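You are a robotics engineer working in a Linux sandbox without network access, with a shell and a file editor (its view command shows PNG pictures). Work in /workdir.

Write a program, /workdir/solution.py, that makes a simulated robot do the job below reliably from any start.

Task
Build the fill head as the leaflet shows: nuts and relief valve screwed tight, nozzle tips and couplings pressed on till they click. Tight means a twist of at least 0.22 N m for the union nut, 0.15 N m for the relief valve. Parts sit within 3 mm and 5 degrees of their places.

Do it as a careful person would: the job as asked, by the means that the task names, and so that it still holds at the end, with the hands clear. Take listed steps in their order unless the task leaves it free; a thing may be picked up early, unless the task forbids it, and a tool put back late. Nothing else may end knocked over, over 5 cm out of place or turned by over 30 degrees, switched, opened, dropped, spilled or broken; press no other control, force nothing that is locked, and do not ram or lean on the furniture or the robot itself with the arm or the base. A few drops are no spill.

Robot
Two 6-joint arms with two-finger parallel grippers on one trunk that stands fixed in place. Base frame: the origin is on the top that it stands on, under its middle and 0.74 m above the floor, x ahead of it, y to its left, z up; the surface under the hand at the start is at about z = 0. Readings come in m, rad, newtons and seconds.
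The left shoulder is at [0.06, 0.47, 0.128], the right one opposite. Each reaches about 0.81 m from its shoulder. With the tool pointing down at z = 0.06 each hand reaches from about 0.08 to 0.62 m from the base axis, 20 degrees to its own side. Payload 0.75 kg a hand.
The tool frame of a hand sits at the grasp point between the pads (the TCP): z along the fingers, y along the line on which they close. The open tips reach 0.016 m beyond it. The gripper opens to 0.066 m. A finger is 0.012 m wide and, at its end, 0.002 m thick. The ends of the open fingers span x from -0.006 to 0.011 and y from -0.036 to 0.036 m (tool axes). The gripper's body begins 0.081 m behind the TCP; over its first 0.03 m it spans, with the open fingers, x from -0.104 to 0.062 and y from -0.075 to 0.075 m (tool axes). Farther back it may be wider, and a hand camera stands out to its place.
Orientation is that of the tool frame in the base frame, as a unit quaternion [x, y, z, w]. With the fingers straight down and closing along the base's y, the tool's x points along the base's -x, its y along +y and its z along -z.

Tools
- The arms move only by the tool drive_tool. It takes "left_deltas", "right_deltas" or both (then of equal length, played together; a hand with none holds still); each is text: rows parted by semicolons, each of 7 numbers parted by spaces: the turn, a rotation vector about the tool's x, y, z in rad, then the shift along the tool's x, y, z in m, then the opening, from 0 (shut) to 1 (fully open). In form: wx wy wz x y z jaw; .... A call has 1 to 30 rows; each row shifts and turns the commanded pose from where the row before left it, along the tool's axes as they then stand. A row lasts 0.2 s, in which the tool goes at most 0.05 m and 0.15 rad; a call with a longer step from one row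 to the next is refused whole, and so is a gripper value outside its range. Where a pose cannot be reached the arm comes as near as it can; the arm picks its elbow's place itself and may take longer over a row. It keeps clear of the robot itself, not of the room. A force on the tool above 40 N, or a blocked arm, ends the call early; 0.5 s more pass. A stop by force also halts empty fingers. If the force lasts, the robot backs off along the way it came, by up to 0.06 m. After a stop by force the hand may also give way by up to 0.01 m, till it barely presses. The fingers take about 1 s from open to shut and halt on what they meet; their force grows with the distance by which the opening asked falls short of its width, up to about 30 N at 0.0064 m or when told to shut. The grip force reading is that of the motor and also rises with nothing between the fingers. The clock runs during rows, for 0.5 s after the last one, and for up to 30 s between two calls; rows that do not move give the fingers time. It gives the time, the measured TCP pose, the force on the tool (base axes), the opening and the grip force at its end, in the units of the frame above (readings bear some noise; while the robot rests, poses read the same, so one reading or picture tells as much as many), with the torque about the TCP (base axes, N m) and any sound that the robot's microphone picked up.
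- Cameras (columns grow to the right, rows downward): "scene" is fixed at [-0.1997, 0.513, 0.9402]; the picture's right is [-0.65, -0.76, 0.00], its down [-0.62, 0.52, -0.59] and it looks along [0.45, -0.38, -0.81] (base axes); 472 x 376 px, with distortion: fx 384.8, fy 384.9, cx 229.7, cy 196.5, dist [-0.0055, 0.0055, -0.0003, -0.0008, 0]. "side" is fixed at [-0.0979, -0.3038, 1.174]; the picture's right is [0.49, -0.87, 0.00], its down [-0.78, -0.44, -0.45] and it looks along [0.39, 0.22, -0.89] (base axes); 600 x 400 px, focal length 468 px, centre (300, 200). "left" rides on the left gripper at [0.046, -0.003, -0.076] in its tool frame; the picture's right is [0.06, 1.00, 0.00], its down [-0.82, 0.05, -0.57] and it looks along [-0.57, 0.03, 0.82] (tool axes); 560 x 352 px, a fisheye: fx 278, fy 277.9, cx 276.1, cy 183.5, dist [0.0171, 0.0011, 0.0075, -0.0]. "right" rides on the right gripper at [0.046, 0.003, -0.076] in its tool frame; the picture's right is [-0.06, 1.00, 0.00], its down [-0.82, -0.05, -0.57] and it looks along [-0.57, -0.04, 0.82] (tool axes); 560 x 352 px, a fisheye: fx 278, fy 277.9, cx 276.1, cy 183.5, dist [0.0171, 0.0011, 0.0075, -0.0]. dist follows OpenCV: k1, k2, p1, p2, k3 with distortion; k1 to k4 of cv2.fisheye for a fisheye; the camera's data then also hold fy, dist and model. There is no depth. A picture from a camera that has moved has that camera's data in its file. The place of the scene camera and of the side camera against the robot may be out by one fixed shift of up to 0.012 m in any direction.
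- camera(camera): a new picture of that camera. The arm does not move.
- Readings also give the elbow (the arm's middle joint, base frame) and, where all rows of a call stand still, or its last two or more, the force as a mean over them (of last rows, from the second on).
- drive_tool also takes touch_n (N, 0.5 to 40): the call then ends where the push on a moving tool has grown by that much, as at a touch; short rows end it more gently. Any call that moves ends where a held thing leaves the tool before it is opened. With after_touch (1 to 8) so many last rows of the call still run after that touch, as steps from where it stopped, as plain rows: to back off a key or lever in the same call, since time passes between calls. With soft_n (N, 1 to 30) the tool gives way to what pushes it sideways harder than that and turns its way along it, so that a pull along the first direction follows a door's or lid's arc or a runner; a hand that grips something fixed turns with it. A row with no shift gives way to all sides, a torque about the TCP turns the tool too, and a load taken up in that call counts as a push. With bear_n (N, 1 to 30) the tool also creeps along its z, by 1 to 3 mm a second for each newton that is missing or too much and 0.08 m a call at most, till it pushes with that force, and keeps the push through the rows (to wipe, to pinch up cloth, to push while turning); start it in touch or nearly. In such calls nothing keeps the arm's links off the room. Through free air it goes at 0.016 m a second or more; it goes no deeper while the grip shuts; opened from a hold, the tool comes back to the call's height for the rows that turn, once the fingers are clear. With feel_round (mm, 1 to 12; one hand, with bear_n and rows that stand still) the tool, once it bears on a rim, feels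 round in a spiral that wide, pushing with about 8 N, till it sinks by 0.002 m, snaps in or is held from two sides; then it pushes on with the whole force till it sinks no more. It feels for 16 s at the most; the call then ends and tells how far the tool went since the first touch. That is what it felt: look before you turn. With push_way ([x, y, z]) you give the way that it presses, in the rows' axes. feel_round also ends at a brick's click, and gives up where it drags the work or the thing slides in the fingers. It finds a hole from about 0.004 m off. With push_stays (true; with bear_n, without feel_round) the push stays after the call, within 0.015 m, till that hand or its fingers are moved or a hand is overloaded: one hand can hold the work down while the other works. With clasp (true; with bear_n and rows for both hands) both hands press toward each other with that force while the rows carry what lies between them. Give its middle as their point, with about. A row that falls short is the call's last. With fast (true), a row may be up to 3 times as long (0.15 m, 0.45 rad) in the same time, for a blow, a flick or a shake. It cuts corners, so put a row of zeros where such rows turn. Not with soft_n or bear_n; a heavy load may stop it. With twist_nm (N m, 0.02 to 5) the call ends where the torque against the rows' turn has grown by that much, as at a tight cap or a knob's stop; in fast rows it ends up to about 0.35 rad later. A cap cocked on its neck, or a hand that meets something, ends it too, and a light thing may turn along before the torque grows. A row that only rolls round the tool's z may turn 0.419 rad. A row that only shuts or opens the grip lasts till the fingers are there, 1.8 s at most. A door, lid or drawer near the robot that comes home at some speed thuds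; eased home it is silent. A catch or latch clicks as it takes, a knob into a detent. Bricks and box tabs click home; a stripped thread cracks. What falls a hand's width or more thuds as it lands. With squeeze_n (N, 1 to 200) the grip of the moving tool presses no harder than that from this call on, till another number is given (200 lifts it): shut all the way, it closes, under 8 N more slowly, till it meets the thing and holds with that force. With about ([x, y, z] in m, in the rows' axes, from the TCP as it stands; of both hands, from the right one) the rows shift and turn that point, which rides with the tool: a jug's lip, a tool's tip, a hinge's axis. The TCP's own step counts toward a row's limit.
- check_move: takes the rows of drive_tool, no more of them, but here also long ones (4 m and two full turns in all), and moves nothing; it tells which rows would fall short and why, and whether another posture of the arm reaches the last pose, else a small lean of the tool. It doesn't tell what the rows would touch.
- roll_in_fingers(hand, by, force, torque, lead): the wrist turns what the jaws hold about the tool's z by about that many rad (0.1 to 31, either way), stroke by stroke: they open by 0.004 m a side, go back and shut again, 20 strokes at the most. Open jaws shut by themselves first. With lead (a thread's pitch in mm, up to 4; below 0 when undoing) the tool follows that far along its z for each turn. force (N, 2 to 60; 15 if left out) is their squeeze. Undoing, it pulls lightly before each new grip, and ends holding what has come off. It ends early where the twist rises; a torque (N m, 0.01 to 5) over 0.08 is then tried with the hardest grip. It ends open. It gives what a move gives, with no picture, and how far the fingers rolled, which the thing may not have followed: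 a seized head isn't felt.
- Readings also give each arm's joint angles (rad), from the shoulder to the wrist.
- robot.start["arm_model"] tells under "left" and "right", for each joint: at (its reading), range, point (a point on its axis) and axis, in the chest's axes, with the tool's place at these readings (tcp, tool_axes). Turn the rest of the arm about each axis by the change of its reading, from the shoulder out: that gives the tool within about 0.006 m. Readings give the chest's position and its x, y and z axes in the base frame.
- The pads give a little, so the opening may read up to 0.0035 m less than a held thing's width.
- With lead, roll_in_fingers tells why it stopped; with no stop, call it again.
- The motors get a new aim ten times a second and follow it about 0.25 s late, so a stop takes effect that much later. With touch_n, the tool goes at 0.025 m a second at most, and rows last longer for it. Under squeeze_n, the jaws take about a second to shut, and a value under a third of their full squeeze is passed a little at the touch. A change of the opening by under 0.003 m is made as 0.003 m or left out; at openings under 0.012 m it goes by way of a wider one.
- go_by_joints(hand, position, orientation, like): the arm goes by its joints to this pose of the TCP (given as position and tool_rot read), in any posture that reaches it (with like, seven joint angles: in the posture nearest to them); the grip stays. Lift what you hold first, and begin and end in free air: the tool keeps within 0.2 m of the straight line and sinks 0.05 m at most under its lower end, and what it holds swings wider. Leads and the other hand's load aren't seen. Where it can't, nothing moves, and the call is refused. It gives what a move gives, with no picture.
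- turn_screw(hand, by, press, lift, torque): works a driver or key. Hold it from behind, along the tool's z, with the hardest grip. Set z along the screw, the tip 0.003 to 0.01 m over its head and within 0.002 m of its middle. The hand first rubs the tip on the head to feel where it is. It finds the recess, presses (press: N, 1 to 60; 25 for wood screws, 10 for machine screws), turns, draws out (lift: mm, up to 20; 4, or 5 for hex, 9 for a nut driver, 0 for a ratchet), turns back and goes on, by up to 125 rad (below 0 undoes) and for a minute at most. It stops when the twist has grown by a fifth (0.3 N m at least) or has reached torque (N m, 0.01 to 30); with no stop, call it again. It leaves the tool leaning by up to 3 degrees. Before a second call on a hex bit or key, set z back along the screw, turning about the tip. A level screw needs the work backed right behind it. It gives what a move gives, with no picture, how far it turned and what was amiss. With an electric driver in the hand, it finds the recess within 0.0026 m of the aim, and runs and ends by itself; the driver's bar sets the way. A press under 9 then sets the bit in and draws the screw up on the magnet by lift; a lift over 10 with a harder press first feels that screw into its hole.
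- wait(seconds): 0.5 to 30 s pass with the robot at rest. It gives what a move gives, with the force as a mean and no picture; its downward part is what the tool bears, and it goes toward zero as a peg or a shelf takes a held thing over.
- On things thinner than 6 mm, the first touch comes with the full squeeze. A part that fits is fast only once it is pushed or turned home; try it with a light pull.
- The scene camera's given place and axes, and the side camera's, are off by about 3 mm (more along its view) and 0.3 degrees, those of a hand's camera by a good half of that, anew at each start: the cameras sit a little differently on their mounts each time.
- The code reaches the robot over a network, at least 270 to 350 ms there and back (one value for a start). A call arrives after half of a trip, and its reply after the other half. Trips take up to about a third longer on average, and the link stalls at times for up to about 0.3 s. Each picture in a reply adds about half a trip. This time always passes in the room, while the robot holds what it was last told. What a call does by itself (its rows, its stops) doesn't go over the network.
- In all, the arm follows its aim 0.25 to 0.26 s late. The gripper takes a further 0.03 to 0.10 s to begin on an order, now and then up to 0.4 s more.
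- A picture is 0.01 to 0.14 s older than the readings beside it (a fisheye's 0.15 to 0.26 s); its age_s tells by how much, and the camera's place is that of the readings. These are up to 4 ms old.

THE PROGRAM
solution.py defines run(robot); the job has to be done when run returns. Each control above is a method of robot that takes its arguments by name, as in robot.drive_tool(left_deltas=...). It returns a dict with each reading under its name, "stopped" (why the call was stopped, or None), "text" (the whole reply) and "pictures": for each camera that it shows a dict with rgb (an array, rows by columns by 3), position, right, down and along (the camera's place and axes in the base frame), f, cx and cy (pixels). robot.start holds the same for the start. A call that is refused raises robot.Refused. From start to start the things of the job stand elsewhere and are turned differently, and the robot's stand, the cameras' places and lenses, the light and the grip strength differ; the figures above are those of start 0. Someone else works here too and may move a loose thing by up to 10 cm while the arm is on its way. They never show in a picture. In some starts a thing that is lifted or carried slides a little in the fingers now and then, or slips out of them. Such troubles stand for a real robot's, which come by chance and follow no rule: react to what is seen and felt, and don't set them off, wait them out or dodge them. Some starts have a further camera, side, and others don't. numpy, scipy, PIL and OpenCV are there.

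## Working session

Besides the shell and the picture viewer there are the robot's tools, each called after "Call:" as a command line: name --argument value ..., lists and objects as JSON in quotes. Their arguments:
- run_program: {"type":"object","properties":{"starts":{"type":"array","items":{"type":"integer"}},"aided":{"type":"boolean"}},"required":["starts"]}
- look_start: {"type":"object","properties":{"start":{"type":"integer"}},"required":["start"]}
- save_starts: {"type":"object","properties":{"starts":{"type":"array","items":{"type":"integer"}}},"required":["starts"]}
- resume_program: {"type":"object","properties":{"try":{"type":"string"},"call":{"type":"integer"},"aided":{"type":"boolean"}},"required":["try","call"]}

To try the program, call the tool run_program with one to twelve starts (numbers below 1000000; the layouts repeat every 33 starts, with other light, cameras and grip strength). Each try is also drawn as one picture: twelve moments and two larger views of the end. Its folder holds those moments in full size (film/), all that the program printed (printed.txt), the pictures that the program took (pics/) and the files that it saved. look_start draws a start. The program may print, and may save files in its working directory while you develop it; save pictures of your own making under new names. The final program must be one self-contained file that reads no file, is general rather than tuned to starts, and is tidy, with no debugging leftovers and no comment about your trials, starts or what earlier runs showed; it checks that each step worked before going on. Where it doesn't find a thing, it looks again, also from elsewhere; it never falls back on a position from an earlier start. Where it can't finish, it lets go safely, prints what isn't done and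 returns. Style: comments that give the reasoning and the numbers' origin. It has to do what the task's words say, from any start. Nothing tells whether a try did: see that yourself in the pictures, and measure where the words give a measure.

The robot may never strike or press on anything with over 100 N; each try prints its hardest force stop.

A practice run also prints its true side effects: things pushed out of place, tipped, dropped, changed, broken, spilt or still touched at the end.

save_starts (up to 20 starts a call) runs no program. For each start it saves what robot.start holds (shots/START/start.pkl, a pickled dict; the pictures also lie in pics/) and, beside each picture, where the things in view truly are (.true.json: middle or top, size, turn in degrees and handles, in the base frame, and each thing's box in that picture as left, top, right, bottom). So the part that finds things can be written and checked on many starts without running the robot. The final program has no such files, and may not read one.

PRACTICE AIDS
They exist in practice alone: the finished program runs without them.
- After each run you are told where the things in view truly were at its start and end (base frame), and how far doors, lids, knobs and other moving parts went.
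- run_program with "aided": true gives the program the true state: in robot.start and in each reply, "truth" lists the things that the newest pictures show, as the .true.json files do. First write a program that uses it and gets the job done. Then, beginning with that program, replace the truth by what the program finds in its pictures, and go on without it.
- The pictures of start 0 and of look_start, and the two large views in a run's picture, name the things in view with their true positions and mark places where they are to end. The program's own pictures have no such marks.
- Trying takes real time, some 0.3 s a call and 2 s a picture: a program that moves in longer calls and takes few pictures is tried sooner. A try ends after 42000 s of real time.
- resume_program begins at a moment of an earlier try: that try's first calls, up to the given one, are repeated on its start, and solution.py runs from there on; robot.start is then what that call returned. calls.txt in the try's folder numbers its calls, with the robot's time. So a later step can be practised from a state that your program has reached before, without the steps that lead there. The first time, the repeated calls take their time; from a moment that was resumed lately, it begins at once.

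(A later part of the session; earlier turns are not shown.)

```bash
cd /workdir && cat src/45_space.py && cat x_probe.py
```

```text
# --------------------------------------------------------------------------
# Free space.
# --------------------------------------------------------------------------

# Behind the fingers, in tool axes: their rail, the fisheye on its bracket, a second
# camera's housing, and motor with wrist. Last the forearm, in its own axes.
HAND_BODY = [Hull(Box(*ends).corners) for ends in (
    ((-20, -77, -104), (30, 77, -79)), ((-40, -50, -125), (30, 50, -85)), ((30, -12, -110), (62, 12, -72)),
    ((-124, -24, -140), (-30, 24, -92)), ((-36, -42, -230), (42, 42, -100)))]
FOREARM_BODY = Hull(Box((-32, -40, -300), (32, 40, 30)).corners)
POLE = Turned([(60, 0), (60, 45), (40, 45), (40, 600)])
ARM_BASE, BASE_BOX = Turned([(103, 0), (103, 8), (72, 79), (42, 79), (42, 190)]), Box((-195, -52, 0), (-60, 52, 65))
# The robot keeps its hand, as read, out of this cylinder round the arm's base (probed with check_move).
KEEP_OUT = Turned([(120, 0), (120, 78)])
# The other arm, roughly: upper arm, forearm and hand, each in its own axes.
LIMBS = Box((-40, -50, 0), (90, 50, 340)), Box((-40, -50, 0), (40, 50, 300)), Box((-125, -80, -230), (65, 80, 20))


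@lru_cache(None)
def hand_hulls(width_mm):
    return [Hull(finger_corners(width_mm * MM, side)) for side in (1, -1)] + HAND_BODY


class Space:
    """Tells how near an arm comes to a set of bodies and to the table."""

    FAR = 30 * MM

    def __init__(self, bodies, floor=0.0):
        self.columns, self.floor = np.vstack([body.skin() for body in bodies]).T.copy(), floor
        self.squares = (self.columns ** 2).sum(0)

    def around(self, T, z):
        """The points within 0.2 m of a place on a frame's z axis, as columns in that frame's axes."""
        centre = T[:3, 3] + z * T[:3, 2]
        near = self.squares - 2 * centre @ self.columns < 0.2 ** 2 - centre @ centre
        return T[:3, :3].T @ (self.columns.compress(near, 1) - T[:3, 3:])

    def gap(self, arm, q, width, load=None):
        """load is a hull that rides with the tool. The fingertips may come close to the table."""
        _, _, wrist, tool = (shifted(T, arm.state[arm.BASE]) for T in arm.links(q + arm.state[arm.OFFSETS]))
        hand = hand_hulls(round(width / MM))
        hulls, points = hand + ([load] if load else []), self.around(tool, -0.08)
        heights = [(hull.corners @ tool[2, :3]).min() + tool[2, 3] - self.floor for hull in hulls]
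        gap = min(min(heights[:2]) + 5 * MM, *heights[2:], FOREARM_BODY.gap(self.around(wrist, -0.13), self.FAR))
        for hull in hulls:
            gap = hull.gap(points, gap)
        if norm((tool[:3, 3] - arm.shoulder)[:2]) < 0.27 and tool[2, 3] < 0.14:
            barred = apply(invert(arm.forward(q)), KEEP_OUT.skin + arm.shoulder * [1, 1, 0]).T.copy()
            for hull in hand:
                gap = hull.gap(barred, gap)
        return gap

    def passes(self, arm, path, width, load, margin):
        """Whether the joint path keeps the margin; near its ends, only as much as they have."""
        first, last = (self.gap(arm, q, width, load) - 2 * MM for q in (path[0], path[-1]))
        for a, b in zip(path, path[1:]):
            count = 1 + int(sweep(b - a) / 0.03)
            for q in np.linspace(a, b, count, endpoint=False)[::-1]:
                needed = min(margin, first + 5 * margin * sweep(q - path[0]), last + 5 * margin * sweep(q - path[-1]))
                if self.gap(arm, q, width, load) < needed:
                    return False
        return True

    def route(self, arm, goal, width, load, rng, margin=20 * MM):
        """Joint values that lead to the goal: straight if that is free, else over the top."""
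        start = arm.q
        if self.passes(arm, [start, goal], width, load, margin):
            return [goal]
        lifts = [(0.05, 0), (0.1, 0), (0.1, 0.08), (0.18, 0.03), (0.26, 0.05), (0.26, 0.18)]
        for attempt in range(120):
            up, back = lifts[attempt % len(lifts)]
            vias = [raised(arm, start, up, back), raised(arm, goal, up, back)]
            if attempt >= len(lifts):
                detour = np.mean(vias, 0) + rng.normal(0, 1, 6) * [0.3, 0.25, 0.25, 0.3, 0.3, 0.6]
                vias = [vias[0]] * rng.integers(2) + [np.clip(detour, LOWEST, HIGHEST)] + [vias[1]] * rng.integers(2)
            if self.passes(arm, [start, *vias, goal], width, load, margin * (1 - attempt / 140)):
                return [*vias, goal]
        raise Trouble("no free way for the " + arm.side + " arm")


def sweep(change):
    """About how far any point of the hand goes for this change of the joints."""
    return norm(change * [0.55, 0.55, 0.4, 0.17, 0.22, 0.13])


def raised(arm, q, up, back):
    """The posture with the wrist higher and drawn back, and the tool turned as little as may be."""
    T = arm.forward(q)
    wrist = T[:3, 3] - HAND * T[:3, 2] - arm.shoulder
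    height = min(wrist[2] + up, max(wrist[2], 0.46))
    out = np.clip(norm(wrist[:2]) - back, min(norm(wrist[:2]), 0.25), np.sqrt(0.59 ** 2 - height ** 2))
    lifted = arm.inverse(shifted(T, np.r_[unit(wrist[:2]) * out, height] - wrist))
    return q if lifted is None else np.clip(lifted, LOWEST, HIGHEST)
import pickle
def run(robot):
    arm = Arm(robot, 'right'); arm.synchronise(); rng = np.random.default_rng(2); out = []; c = arm.shoulder * [1, 1, 0]
    ok = lambda q: q is not None and np.minimum(q - LOWEST, HIGHEST - q).min() > 0
    while len(out) < 900:
        a = rng.uniform(-1.7, 1.9); u = rot_z(a) @ X; z = 0.008 + 0.2 * rng.random() ** 2; R = tool_turn(rng.uniform(-np.pi, np.pi), rng.uniform(-1.1, 1.1) * rng.random() ** 0.5); jaw = rng.uniform(0.3, 1)
        Q = []
        for r in np.arange(0.29, 0.05, -0.012):
            q = arm.inverse(frame(R, c + r * u + z * Z))
            if not ok(q): break
            Q.append(q)
        if len(Q) < 9 or min(apply(arm.forward(Q[0]), h.corners)[:, 2].min() for h in hand_hulls(40)[2:]) < 0: continue
        up = raised(arm, Q[0], 0.12, 0); Q = list(np.linspace(arm.command, up, 9)) + Q[:21]; P = [arm.forward(x) for x in Q]
        text = ';'.join(' '.join('%.6f' % v for v in (*to_twist(invert(p) @ b), jaw)) for p, b in zip(P, P[1:]))
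        try: r = robot.check_move(right_deltas=text)['text']
        except robot.Refused as e: r = 'REFUSED ' + str(e)
        out.append((np.array(Q), jaw, r))
    pickle.dump(out, open('probe.pkl', 'wb'))
    for o in out[:3]: print(o[2][:400])
```

```bash
cd /workdir && cat src/10_geometry.py src/20_shapes.py src/25_things.py src/40_arm.py
```

```text
import re
from collections import Counter, namedtuple
from functools import lru_cache
from itertools import islice, product

import cv2
import numpy as np
from scipy.ndimage import binary_dilation, binary_erosion, label
from scipy.spatial import ConvexHull
from scipy.spatial.transform import Rotation

X, Y, Z = np.eye(3)
MM = 0.001


# --------------------------------------------------------------------------
# Poses: 4 x 4 matrices. A twist is a turn (rad) followed by a shift (m).
# --------------------------------------------------------------------------

def rot_y(a):
    c, s = np.cos(a), np.sin(a)
    return np.array([[c, 0, s], [0, 1, 0], [-s, 0, c]])


def rot_z(a):
    c, s = np.cos(a), np.sin(a)
    return np.array([[c, -s, 0], [s, c, 0], [0, 0, 1]])


def frame(turn=None, at=(0, 0, 0)):
    T = np.eye(4)
    if turn is not None:
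        T[:3, :3] = turn
    T[:3, 3] = at
    return T


def invert(T):
    return frame(T[:3, :3].T, -T[:3, :3].T @ T[:3, 3])


def apply(T, points):
    return np.asarray(points) @ T[:3, :3].T + T[:3, 3]


def shifted(T, by):
    return frame(at=by) @ T


def from_twist(x):
    return frame(cv2.Rodrigues(np.array(x[:3], float))[0], x[3:])


def to_twist(T):
    return np.r_[Rotation.from_matrix(T[:3, :3]).as_rotvec(), T[:3, 3]]


def carry_over(T):
    """The matrix that takes a small twist in T's own axes to one in its parent's."""
    R, (x, y, z) = T[:3, :3], T[:3, 3]
    skew = np.array([[0, -z, y], [z, 0, -x], [-y, x, 0]])
    return np.block([[R, np.zeros((3, 3))], [skew @ R, R]])


def norm(v):
    return np.linalg.norm(v, axis=-1)


def unit(v):
    return v / (norm(v)[..., None] + 1e-12)


def angle_between(a, b):
    return np.arccos(np.clip(unit(a) @ unit(b), -1, 1))


def heading(v):
    return np.arctan2(v[1], v[0])


def wrap(a):
    return (a + np.pi) % (2 * np.pi) - np.pi


def along(axis, at):
    """A pose at this point with its z along this axis."""
    axis = unit(np.asarray(axis, float))
    return frame(rot_z(heading(axis)) @ rot_y(np.arccos(np.clip(axis[2], -1, 1))), at)


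def spread(*sigmas):
    return np.diag(np.square(sigmas))


# --------------------------------------------------------------------------
# Shapes. All sizes are measured from hand camera pictures, in mm.
# --------------------------------------------------------------------------

# An edge shows best in one mix of red, green and blue, higher on its inner side.
# Steel takes the look of what it mirrors, so there any change of colour counts.
BRIGHT, DARK, NOT_GREEN = np.array([1.0, 0, 0]), np.array([-0.2, -0.6, -0.2]), np.array([0.8, -1.2, 0.4])
WARM, BLUE, RED, ANY = np.array([0.8, 0, -0.8]), np.array([-0.6, -0.3, 0.9]), np.array([0.5, -1.2, 0.3]), np.zeros(3)


def edge(points, tangents, outward, colour):
    """Edge samples as rows: point, tangent, a direction to the outer side, colour mix."""
    return np.hstack(np.broadcast_arrays(points, tangents, outward, colour))


def line_edge(a, b, outward, colour, step=4 * MM):
    a, b = np.asarray(a, float), np.asarray(b, float)
    count = max(2, int(norm(b - a) / step))
    s = (np.arange(count)[:, None] + 0.5) / count
    return edge(a + s * (b - a), unit(b - a), np.asarray(outward, float), colour)


def circle_edge(centre, radius, colour, count=20):
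    a = np.arange(count) * 2 * np.pi / count
    radial = np.c_[np.cos(a), np.sin(a), 0 * a]
    return edge(centre + radius * radial, np.cross(Z, radial), radial, colour)


def moved_edges(T, edges):
    R = T[:3, :3].T
    return np.c_[apply(T, edges[:, :3]), edges[:, 3:6] @ R, edges[:, 6:9] @ R, edges[:, 9:]]


class Turned:
    """A solid of revolution about z, from its profile of (radius, height) pairs."""

    def __init__(self, profile, colour=ANY):
        self.profile = np.array(profile, float) * MM
        self.colour = colour
        self.radius = self.profile[:, 0].max()
        self.length = self.profile[-1, 1]
        pairs = np.c_[self.profile[:-1], self.profile[1:]]
        self.cones = pairs[pairs[:, 3] > pairs[:, 1]]
        self.pieces = [np.vstack([circle_edge(z * Z, r, ANY)[:, :3] for r, z in cone.reshape(2, 2)]) for cone in self.cones]
        rings = [a + s * (b - a) for a, b in zip(self.profile, self.profile[1:])
                 for s in np.linspace(0, 1, 2 + int(norm(b - a) / (8 * MM)))]
        self.rings = np.unique(np.round(rings, 5), axis=0)
        self.skin = np.vstack([circle_edge(z * Z, r, ANY, 8 + int(r / (2 * MM)))[:, :3] for r, z in self.rings])

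    def blocks(self, eye, points, grow=0.0):
        """Which of the lines of sight from the eye to the points pass through the solid."""
        d = (points - eye)[:, None]
        r0, z0, r1, z1 = self.cones.T
        dz = np.where(abs(d[..., 2]) < 1e-9, 1e-9, d[..., 2])
        ends = np.array([z0 - grow - eye[2], z1 + grow - eye[2]])[:, None] / dz
        first, last = np.maximum(ends.min(0), 0), np.minimum(ends.max(0), 1)
        slope = (r1 - r0) / (z1 - z0 + 2 * grow)
        r_eye = r0 + grow + slope * (eye[2] - z0 + grow)
        a = (d[..., :2] ** 2).sum(-1) - (slope * dz) ** 2
        b = d[..., :2] @ eye[:2] - r_eye * slope * dz
        c = eye[:2] @ eye[:2] - r_eye ** 2
        t = np.array([first, last, np.clip(-b / np.maximum(a, 1e-12), first, last)])
        return ((first < last) & ((a * t * t + 2 * b * t + c).min(0) < 0)).any(1)

    def outline(self, eye, step=2 * MM):
        """The edge samples on the silhouette, as seen from the eye."""
        found = [circle_edge(z * Z, r, self.colour, max(10, int(2 * np.pi * r / step))) for r, z in self.profile]
        for r0, z0, r1, z1 in self.cones:
            cosine = (r0 + (r1 - r0) / (z1 - z0) * (eye[2] - z0)) / (norm(eye[:2]) + 1e-9)
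            for side in (-1, 1) if abs(cosine) < 1 else ():
                radial = rot_z(heading(eye) + side * np.arccos(cosine)) @ X
                found.append(line_edge(r0 * radial + z0 * Z, r1 * radial + z1 * Z, radial, self.colour, step))
        found = np.vstack(found)
        sight = found[:, :3] - eye
        normal = unit(np.cross(sight, found[:, 3:6]))
        hit = [self.blocks(eye, eye + 2 * (sight + side * 0.15 * MM * normal)) for side in (1, -1)]
        found[:, 6:9] = np.where(hit[0][:, None], -normal, normal)
        return found[hit[0] != hit[1]]

    def distance(self, points):
        """How far the points lie outside the solid; below zero inside."""
        r0, z0, r1, z1 = self.cones.T
        z = points[:, 2:]
        out = norm(points[:, :2])[:, None] - (r0 + (r1 - r0) * np.clip((z - z0) / (z1 - z0), 0, 1))
        up = np.maximum(z0 - z, z - z1)
        return (np.hypot(np.maximum(out, 0), np.maximum(up, 0)) + np.minimum(np.maximum(out, up), 0)).min(1)


class Box:
    def __init__(self, low, high):
        self.low, self.high = np.array(low) * MM, np.array(high) * MM
        self.corners = np.array(list(product(*zip(self.low, self.high))))
        self.pieces = [self.corners]
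        grid = np.array(list(product(*(np.linspace(a, b, 2 + int((b - a) / (12 * MM)))
                                       for a, b in zip(self.low, self.high)))))
        self.skin = grid[self.distance(grid) > -0.1 * MM]

    def blocks(self, eye, points, grow=0.0):
        d = points - eye
        ends = (np.array([self.low - grow, self.high + grow]) - eye)[:, None] / np.where(abs(d) < 1e-9, 1e-9, d)
        return np.maximum(ends.min(0).max(1), 0) < np.minimum(ends.max(0).min(1), 1)

    def distance(self, points):
        out = np.maximum(self.low - points, points - self.high)
        return norm(np.maximum(out, 0)) + np.minimum(out.max(1), 0)


class Hull:
    """The convex body round some corners."""

    def __init__(self, corners):
        hull = ConvexHull(corners)
        self.corners = corners[hull.vertices]
        self.planes = np.unique(np.round(hull.equations, 5), axis=0)
        self.low, self.high = corners.min(0), corners.max(0)

    def blocks(self, eye, points, grow=0.0):
        rate, outside = (points - eye) @ self.planes[:, :3].T, self.planes[:, :3] @ eye + self.planes[:, 3] - grow
        crossing = -outside / np.where(abs(rate) < 1e-9, 1e-9, rate)
        return np.where(rate < 0, crossing, 0).max(1, initial=0) < np.where(rate >= 0, crossing, 1).min(1, initial=1)

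    def gap(self, columns, far):
        """The least distance from the body of points given as columns, if that is less than far."""
        beyond_box = np.maximum(self.low[:, None] - columns, columns - self.high[:, None]).max(0)
        near = beyond_box < far
        beyond_faces = (self.planes[:, :3] @ columns[:, near] + self.planes[:, 3:]).max(0)
        return np.maximum(beyond_faces, beyond_box[near]).min(initial=far)
# --------------------------------------------------------------------------
# The things of the job. A part's z runs along its axis, from the end that
# goes on first. The manifold's origin is on the table, under its middle.
# --------------------------------------------------------------------------

PLATE_TOP = 43 * MM
PLATE = Box((-50, -150, 15), (50, 150, 43))
BRACKETS = Box((-50, -178, 0), (50, 178, 15))
PORT_PLACES = [np.array([22, y, 43]) * MM for y in (105, 35, -35, -105)]
BEER_PLACE, STUD_PLACE, GAS_PLACE = (np.array([-29, y, 43]) * MM for y in (70, 0, -70))
PORT = Turned([(12, 0), (12, 14)])
STUD = Turned([(10, 0), (10, 4), (5, 4), (5, 15.5)], WARM)
COLLAR = Turned([(11.3, 0), (11.3, 5)], DARK)
POST = Turned([(11.3, 0), (11.3, 5), (6.5, 5), (6.5, 20.5)])
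RACK = Box((-96, -32.5, 0), (96, 32.5, 20.5))
# The leaflet leans back by about 30 degrees on a flat foot; its origin is the middle of its lower edge.
LEAFLET, LEAFLET_FOOT, LEAFLET_LEAN = Box((0, -220, 0), (4, 220, 310)), Box((0, -220, 0), (190, 220, 4)), 0.49
RACK_PLACES = [np.array([x, 0, 10]) * MM for x in (-67.5, -22.5, 22.5, 67.5)]


class Kind(Turned):
    """A sort of part.

    rests are the angles of its axis from upright at which it can lie. waist is the height (mm)
    on its axis at which it is gripped, and shoulder that at which fingertips can press on it.
    What a picture shows of it are the outlines of some sections, (first corner, last corner,
    colour), and some rims, (radius, height, colour).
    """

    def __init__(self, name, hue, rests, waist, profile, sections=(), rims=(), shoulder=0):
        super().__init__(profile)
        self.name, self.hue, self.rests = name, hue, np.radians(rests)
        self.waist, self.shoulder = waist * MM, shoulder * MM
        self.girth = 2 * np.interp(self.waist, *self.profile.T[::-1])
        self.sections = [Turned(profile[first:last + 1], colour) for first, last, colour in sections]
        self.rims = [circle_edge(z * MM * Z, r * MM, colour, max(12, int(3 * r))) for r, z, colour in rims]

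    def resting(self, rest, yaw, middle):
        """Its pose on the table, with the middle of its axis over this point."""
        turn = rot_z(yaw) @ rot_y(rest)
        radius, height = self.profile.T
        lowest = (height * np.cos(rest) - radius * np.sin(rest)).min()
        return frame(turn, np.r_[middle[:2] - turn[:2, 2] * self.length / 2, -lowest])

    def marks(self, eye, lying):
        return [section.outline(eye) for section in self.sections] + self.rims

    def edges(self, eye, lying=False):
        found = np.vstack(self.marks(eye, lying))
        return found[~self.blocks(eye, found[:, :3] + unit(eye - found[:, :3]) * 0.6 * MM, -0.1 * MM)]


class Knurled(Kind):
    """Bare steel shines where it faces up; its upright faces mirror the table and can't be told from it."""

    def marks(self, eye, lying):
        if not lying and abs(unit(eye - self.length / 2 * Z)[2]) > 0.2:
            return self.rims
        found = [np.c_[rim[:, :9], 0 * rim[:, 9:]] for rim in self.rims[1::2] if abs(unit(eye - rim[0, :3])[2]) > 0.2]
        for z, outward in ((0, -Z), (self.length, Z)):
            ring = circle_edge(z * Z, self.radius - 0.4 * MM, ANY, 40)
            ring = ring[(ring[:, 6:9] * unit(eye - ring[:, :3])).sum(1) > 0.3]
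            found.append(edge(ring[:, :3], ring[:, 3:6], outward, BRIGHT))
        flanks = self.outline(eye)
        return found + [flanks[abs(flanks[:, 5]) > 0.9]]


class Polished(Kind):
    """Lying, a steel tube mirrors the table with its flanks; its ends tell more, so they count more."""

    def marks(self, eye, lying):
        found = np.vstack(super().marks(eye, lying))
        return [found[(abs(found[:, 5]) < 0.99) | (np.arange(len(found)) % (3 if lying else 1) == 0)]]


TUBE = Polished("fill tube", "grey", [93], 88,
            [(6, 0), (6, 10), (10.5, 10), (10.5, 12.8), (6, 12.8), (6, 100), (5, 101), (4.5, 101), (4.5, 110.7), (3, 112)],
            [(0, 9, ANY)], [(3, 112.05, -BRIGHT)])
NUT = Knurled("union nut", "grey", [0, 90, 180], 12, [(17, 0), (17, 18)], (),
              [(16.2, 18, BRIGHT), (6.6, 18, -BRIGHT), (16.2, 0, BRIGHT), (12, 0, -BRIGHT)])
BELL = Kind("can bell", "blue", [0, 63.4, 180], 25, [(16, 0), (16, 9), (26, 20), (26, 30)],
            [(0, 3, BLUE)], [(22.7, 30, DARK)])
TIP = Kind("nozzle tip", "orange", [90, 0], 10, [(8.85, 0), (8.85, 17), (3.9, 24)],
           [(0, 2, WARM)], [(2.05, 24, -BRIGHT)], shoulder=21)
VALVE = Kind("relief valve", "brass", [90, 0], 20,
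             [(9.15, 0), (9.15, 14), (13, 14), (13, 27.5), (12, 28.5), (5.9, 28.5), (5.9, 33.3), (4, 35.6)],
             [(0, 1, WARM), (5, 7, RED)], [(12, 28.55, ANY)])
COUPLING = Kind("coupling", "grey", [95, 0], 11,
                [(12.4, 0), (12.4, 16.3), (10.95, 16.3), (10.95, 29.8), (8, 32.8), (4.1, 32.8), (4.1, 44), (3.4, 47.7)],
                [(0, 7, ANY)], [(3.4, 47.7, ANY), (10.95, 29.8, ANY), (7.9, 32.8, ANY)], shoulder=32.8)
KINDS = TUBE, NUT, BELL, TIP, VALVE, COUPLING


class Seat:
    """Where a part belongs: place is that of its foot in the manifold's axes.

    Above that, its foot meets the top of what it goes on at entry, and till it is screwed or
    pressed home it stays at rest. twist (N m) is what makes a screwed part tight.
    """

    def __init__(self, name, kind, base, height, entry, rest=0.0, twist=0.0):
        self.name, self.kind, self.place = name, kind, base + height * MM * Z
        self.entry, self.rest, self.twist = entry * MM, rest * MM, twist
        self.pressed = bool(rest and not twist)
        self.part, self.begun, self.done = None, False, False


def leaflet_steps():
    """The seats in the leaflet's order. The rack stands on the left, so the far port comes first."""
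    ports = list(enumerate(PORT_PLACES, 1))[::-1]
    return [Seat("relief valve", VALVE, STUD_PLACE, 4.3, 11.2, 4.5, 0.15),
            *(Seat(f"fill tube {k}", TUBE, place, 3.5, 10.5) for k, place in ports),
            *(Seat(f"union nut {k}", NUT, place, 5, 111, 6, 0.22) for k, place in ports),
            *(Seat(f"can bell {k}", BELL, place, 23, 92.5) for k, place in ports),
            *(Seat(f"nozzle tip {k}", TIP, place, 105, 10.5, 7) for k, place in ports),
            Seat("grey coupling on GAS", COUPLING, GAS_PLACE, 5, 15.5, 6),
            Seat("black coupling on BEER", COUPLING, BEER_PLACE, 5, 15.5, 6)]
< truncated lines 339-435 >
...ts + unit(eye - points) * 3 * grow
        hidden = np.zeros(len(edges), bool)
        for body in bodies:
            hidden |= body.blocks(eye, points, grow)
        return edges[~hidden]
    return visible
# --------------------------------------------------------------------------
# The arms. Joints: waist, shoulder, elbow, forearm roll, wrist pitch, tool roll.
# --------------------------------------------------------------------------

# Link lengths from robot.start["arm_model"].
UPPER_ARM, FOREARM, HAND = np.array([0.05955, 0, 0.3]), 0.3, 0.1997
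# Inside the joints' ranges, and away from the stretched elbow and the straight wrist.
LOWEST = np.array([-2.95, -1.65, 0.37, -2.85, 0.25, -2.9])
HIGHEST = np.array([2.95, 1.21, 3.0, 2.85, 2.17, 2.9])
# N m / rad, from the readings of force against the joints' deflections.
STIFFNESS = np.array([43, 265, 227, 10.4, 37, 10.4])
POINTING_DOWN = np.diag([-1.0, 1, -1])


class Trouble(Exception):
    """A step has not worked out; the text says how."""


def tool_turn(azimuth, tilt):
    """Fingers down, then raised by tilt towards the azimuth; the fisheye is then underneath."""
    return rot_z(azimuth) @ rot_y(-tilt) @ POINTING_DOWN


class Arm:
    """One arm: where its tool truly is, and how to get it to a pose in spite of friction.

    The readings differ from the truth by degrees. A Kalman filter, fed by pictures of the
    manifold, learns the reasons: joint offsets, sag under gravity, play in the forearm, the
    base's place and the camera's mount. A last part holds only near the latest picture.
    """

    OFFSETS, SAG, PLAY, BASE, MOUNT, LOCAL = (slice(0, 6), slice(6, 10), 10, slice(11, 14),
                                              slice(14, 20), slice(20, 26))
    LOCAL_SPREAD = spread(1e-3, 1.5e-3, 2e-3, 5e-3, 4e-3, 3e-3)

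    def __init__(self, robot, side):
        self.robot, self.side = robot, side
        self.sign = 1 if side == "left" else -1
        self.shoulder = np.add(robot.start["arm_model"][side]["point"][1], robot.start["chest position"])
        self.clicked = False
        self.read(robot.start)
        self.given_mount = invert(self.forward(self.q)) @ picture_pose(robot.start["pictures"][side])
        self.state = np.zeros(26)
        self.covariance = spread(0.02, 0.02, 0.025, 0.05, 0.05, 0.05, 1.5e-3, 3e-3, 0.01, 0.01, 0.01,
                                 0.008, 0.008, 0.005, *[0.003] * 3, *[0.002] * 3, *[0] * 6)
        self.covariance[self.LOCAL, self.LOCAL] = self.LOCAL_SPREAD
        self.last_look = self.q
        self.command, self.aim, self.direction = self.q, self.q, np.zeros(6)
        self.jaw = self.jaw_sent = 1.0
        self.held = self.grip = self.style = self.table_tint = None
        # The pose from which the hand last went down to its work, and its opening there.
        self.above, self.opening = None, FULL_OPENING

    # ---- kinematics

    def links(self, q):
        """The frames of upper arm, forearm, forearm's end and tool."""
        upper = frame(rot_z(q[0]) @ rot_y(q[1]), self.shoulder)
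        fore = upper @ frame(rot_y(q[2]), UPPER_ARM)
        wrist = fore @ frame(rot_z(q[3]), FOREARM * Z)
        pitch = rot_y(q[4])
        return upper, fore, wrist, wrist @ frame(pitch @ rot_z(q[5]), HAND * pitch[:, 2])

    def forward(self, q):
        return self.links(q)[3]

    def inverse(self, T):
        """The joints for a pose, with the wrist pitched down; None if it is out of reach."""
        wrist = T[:3, 3] - HAND * T[:3, 2] - self.shoulder
        upper, slant = norm(UPPER_ARM), np.arctan2(UPPER_ARM[0], UPPER_ARM[2])
        cosine = (wrist @ wrist - upper ** 2 - FOREARM ** 2) / (2 * upper * FOREARM)
        if abs(cosine) > 1:
            return None
        bend, waist = np.arccos(cosine), heading(wrist)
        lean = np.arctan2(norm(wrist[:2]), wrist[2]) - np.arctan2(FOREARM * np.sin(bend), upper + FOREARM * cosine)
        M = (rot_z(waist) @ rot_y(lean + bend)).T @ T[:3, :3]
        return np.array([waist, lean - slant, bend + slant, np.arctan2(M[1, 2], M[0, 2]),
                         np.arccos(np.clip(M[2, 2], -1, 1)), np.arctan2(M[2, 1], -M[2, 0])])

    def gravity(self, q):
        """The torque of the arm's own weight on each joint; the masses (kg) are estimates."""
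        upper, fore, wrist, tool = self.links(q)
        hand = 0.8 * (apply(tool, [-0.01, 0, -0.1]) - wrist[:3, 3])
        from_elbow = hand + 0.8 * FOREARM * fore[:3, 2] + 0.73 * 0.187 * fore[:3, 2]
        from_shoulder = from_elbow + upper[:3, :3] @ (1.53 * UPPER_ARM + 0.79 * 0.207 * Z)
        moments = np.array([from_shoulder, from_elbow, hand, hand])
        axes = np.array([upper[:3, 1], upper[:3, 1], fore[:3, 2], wrist[:3, 1]])
        return np.r_[0, 9.81 * (moments[:, 0] * axes[:, 1] - moments[:, 1] * axes[:, 0]), 0]

    # ---- the true pose

    def nearness(self, q):
        return np.exp(-norm(q - self.last_look) / 0.8)

    def error(self, q, state, torque):
        """True joints minus read ones."""
        error = state[self.OFFSETS] + state[self.LOCAL] * self.nearness(q) + np.r_[0, state[self.SAG], 0] * torque
        error[3] += state[self.PLAY] * np.tanh(torque[3] / 0.05)
        return error

    def tool(self, q=None):
        q = self.q if q is None else q
        return shifted(self.forward(q + self.error(q, self.state, self.gravity(q))), self.state[self.BASE])

    def mount(self):
        return self.given_mount @ from_twist(self.state[self.MOUNT])

    def joints_for(self, T, exact=True):
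        """The readings at which the tool truly has this pose; None outside the safe ranges.

        Plans are made without exact, and keep some of the range for later corrections.
        """
        true = self.inverse(shifted(T, -self.state[self.BASE]))
        if true is None:
            return None
        q = true - self.state[self.OFFSETS]
        for _ in range(2 if exact else 0):
            q = true - self.error(q, self.state, self.gravity(q))
        return q if np.minimum(q - LOWEST, HIGHEST - q).min() > (0 if exact else 0.05) else None

    def look(self):
        """A new picture. The camera's pose comes from the joints: the one sent with it is 1 to 2 mm out."""
        picture = self.robot.camera(camera=self.side)["pictures"][self.side]
        kept = self.nearness(self.q)
        self.state[self.LOCAL] *= kept
        self.covariance[self.LOCAL] *= kept
        self.covariance[:, self.LOCAL] *= kept
        self.covariance[self.LOCAL, self.LOCAL] += (1 - 0.95 * kept ** 2) * self.LOCAL_SPREAD
        self.last_look = self.q
        return View(picture, self.tool() @ self.mount(), self.mount(), self.width, self.table_tint)

    def sensitivity(self, model):
        """How the state moves a model at this pose in the picture, as a twist in its axes."""
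        torque = self.gravity(self.q)

        def camera(state):
            tool = shifted(self.forward(self.q + self.error(self.q, state, torque)), state[self.BASE])
            return tool @ self.given_mount @ from_twist(state[self.MOUNT])

        back = invert(model) @ camera(self.state)
        return np.array([to_twist(back @ invert(camera(self.state + 1e-5 * e)) @ model) / 1e-5
                         for e in np.eye(len(self.state))]).T

    def learn(self, sensitivity, fit):
        """Take in a fit whose guess and spread came from the state by this sensitivity."""
        change, self.covariance = fit.correct(self.covariance, sensitivity)
        self.state = self.state + change

    def learn_mount(self, view):
        """The open fingers show where the camera sits on the hand."""
        sensitivity = np.zeros((6, len(self.state)))
        sensitivity[:, self.MOUNT] = -carry_over(view.mount)
        covariance = sensitivity @ self.covariance @ sensitivity.T + spread(*[1e-3] * 3, *[0.15 * MM] * 3)
        edges = finger_edges(self.width)
        fit = Fit(view, invert(view.mount), covariance, lambda eye: edges, view.lit)
        if fit.share < 0.7:
            return False
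        self.learn(sensitivity, fit)
        view.mount, view.pose = self.mount(), self.tool() @ self.mount()
        return True

    # ---- moving

    def read(self, reply):
        self.reply = reply
        turn = Rotation.from_quat(reply[self.side + "_tool_rot"]).as_matrix()
        q = self.inverse(frame(turn, reply[self.side + "_position"]))
        self.q = self.joint_readings(reply) if q is None else q
        self.width, self.thrust = reply[self.side + "_gripper_width"], reply[self.side + "_force"][2]
        self.clicked |= bool(re.search("heard:.*(snap|click)", reply.get("text", "")))

    def joint_signs(self):
        """The left arm counts its waist and its two rolls the other way round."""
        return np.array([-self.sign, 1, 1, -self.sign, 1, -self.sign])

    def joint_readings(self, reply):
        return np.delete(reply[self.side + "_joint angles"], 2) * self.joint_signs()

    def lag(self, q, direction):
        """Command minus reading for joints that arrive in this direction (from measured steps)."""
        torque = self.gravity(q)
        sag = np.array([0, 3, 7.5, 0, 1, 0]) + np.array([0, 2.8, 0, 8, 5, 0]) * torque
        friction = np.array([2.2, 9.5, 7.5, 2.5, 3.3, 2.8]) + np.array([0, 1.35, 0, 0, 0, 0]) * abs(torque)
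        return (direction * friction - sag) * 1e-3

    def yielding(self, q, point):
        """How far (rad) the joints give when this point of the tool presses down with one newton."""
        heights = [apply(self.forward(q + 1e-5 * e), point)[2] for e in np.eye(6)]
        return (apply(self.forward(q), point)[2] - heights) / 1e-5 / STIFFNESS

    def synchronise(self):
        """Make the robot's commanded pose a known one: rows only tell changes."""
        command = self.q + self.lag(self.q, np.zeros(6))
        T = self.forward(command)
        self.read(self.robot.go_by_joints(
            hand=self.side, position=T[:3, 3].tolist(), orientation=Rotation.from_matrix(T[:3, :3]).as_quat().tolist(),
            like=np.insert(command * self.joint_signs(), 2, 0).tolist()))
        self.command, self.aim, self.direction = command, self.q, np.zeros(6)

    def send(self, commands, step=45 * MM, pause=1, **options):
        """Drive the commanded joints through these values, a row going one step at the most."""
        poses, last = [self.forward(self.command)], self.command
        for command in commands:
            count = 1
            while True:
                part = [self.forward(last + (command - last) * (k + 1) / count) for k in range(count)]
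                rows = np.array([to_twist(invert(a) @ b) for a, b in zip(poses[-1:] + part, part)])
                excess = max(norm(rows[:, :3]).max() / 0.14, norm(rows[:, 3:]).max() / step,
                             abs(command - last).max() / count / 0.2)
                if excess <= 1:
                    break
                count = max(count + 1, int(count * excess))
            poses, last = poses + part, command
        # A row that only changes the opening lasts till the fingers are there.
        rows = [np.zeros(6)] * int(self.jaw != self.jaw_sent)
        rows += [to_twist(invert(a) @ b) for a, b in zip(poses, poses[1:])] + [np.zeros(6)] * pause
        self.jaw_sent = self.jaw
        for first in range(0, len(rows), 30):
            text = ";".join(" ".join(f"{v:.7f}" for v in (*row, self.jaw)) for row in rows[first:first + 30])
            self.read(self.robot.drive_tool(**{self.side + "_deltas": text}, **options))
            barred = "out of reach" in self.reply["text"]
            if barred or self.reply["stopped"]:
                # A stop puts the command where the tool is, but keeps most of what held the arm up.
                self.command = self.q + 0.75 * self.lag(self.q, np.zeros(6))
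                self.aim, self.direction = self.q, np.zeros(6)
                self.check_load()
                if barred:
                    raise Trouble("the " + self.side + " arm would meet the robot's own body")
                return False
        self.command = last
        self.check_load()
        return True

    def check_load(self):
        if self.held and self.width < 3 * MM:
            part, self.held = self.held, None
            part.pose, part.state = self.tool() @ self.grip, "lost"
            raise Trouble("the " + part.shape.name + " has slipped out of the fingers")

    def follow(self, path, free=True, load=0, **options):
        """Bring the readings through these joint values; load is what the joints will give by.

        False if the robot stopped the move.
        """
        commands, travel = [], np.ptp([self.aim, *path], axis=0)
        if travel.max() > 0.8:      # in a long move, joints that stand still creep to their command
            self.direction = self.direction * (travel > 0.01)
        for q in path:
            self.direction = np.where(abs(q - self.aim) > 1.2e-3, np.sign(q - self.aim), self.direction)
            self.aim = q
            commands.append(q + self.lag(q, self.direction) + load)
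        if not self.send(commands, **options):
            return False
        if free:
            self.trim()
        return True

    def trim(self):
        """Book what a free move has left over as an error in the command, so the next makes up for it.

        The tool's place drifts slowly, so most of its error stays; its turn mostly scatters.
        """
        aimed, reached = self.forward(self.aim), self.forward(self.q)
        standing = self.inverse(frame(aimed[:3, :3], reached[:3, 3]))
        if standing is not None and norm(reached[:3, 3] - aimed[:3, 3]) < 16 * MM:
            self.command = self.command + 0.7 * (standing - self.aim) + 0.25 * (self.q - standing)

    def miss(self, T, point=(0, 0, 0)):
        """How far a point that rides with the tool is from where this pose would have it."""
        return apply(T, point) - apply(self.tool(), point)

    def home_in(self, T, point=(0, 0, 0), within=0.5 * MM):
        """Come down to the pose again until a point of the tool is that near its place, seen from above.

        Every joint backs off and arrives the way it will go on, so that friction acts alike each time.
        Arrivals still scatter, so a little more is allowed with each try.
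        """
        for allowed in within + 0.1 * MM * np.arange(9):
            q, above = self.joints_for(T), self.joints_for(shifted(T, 3 * MM * Z))
            if q is None or above is None or norm(self.miss(T, point) * [1, 1, 0.25]) < allowed:
                return
            onward = np.where(abs(q - above) > 0.4e-3, np.sign(q - above), np.where(self.direction < 0, -1, 1))
            back = q - onward * np.maximum(abs(q - above), [3e-3, 6e-3, 4e-3, 3e-3, 3e-3, 3e-3])
            self.follow([back, back, q])

    def set_jaw(self, width, **options):
        self.jaw = float(np.clip(width / FULL_OPENING, 0, 1))
        self.send([], **options)
```

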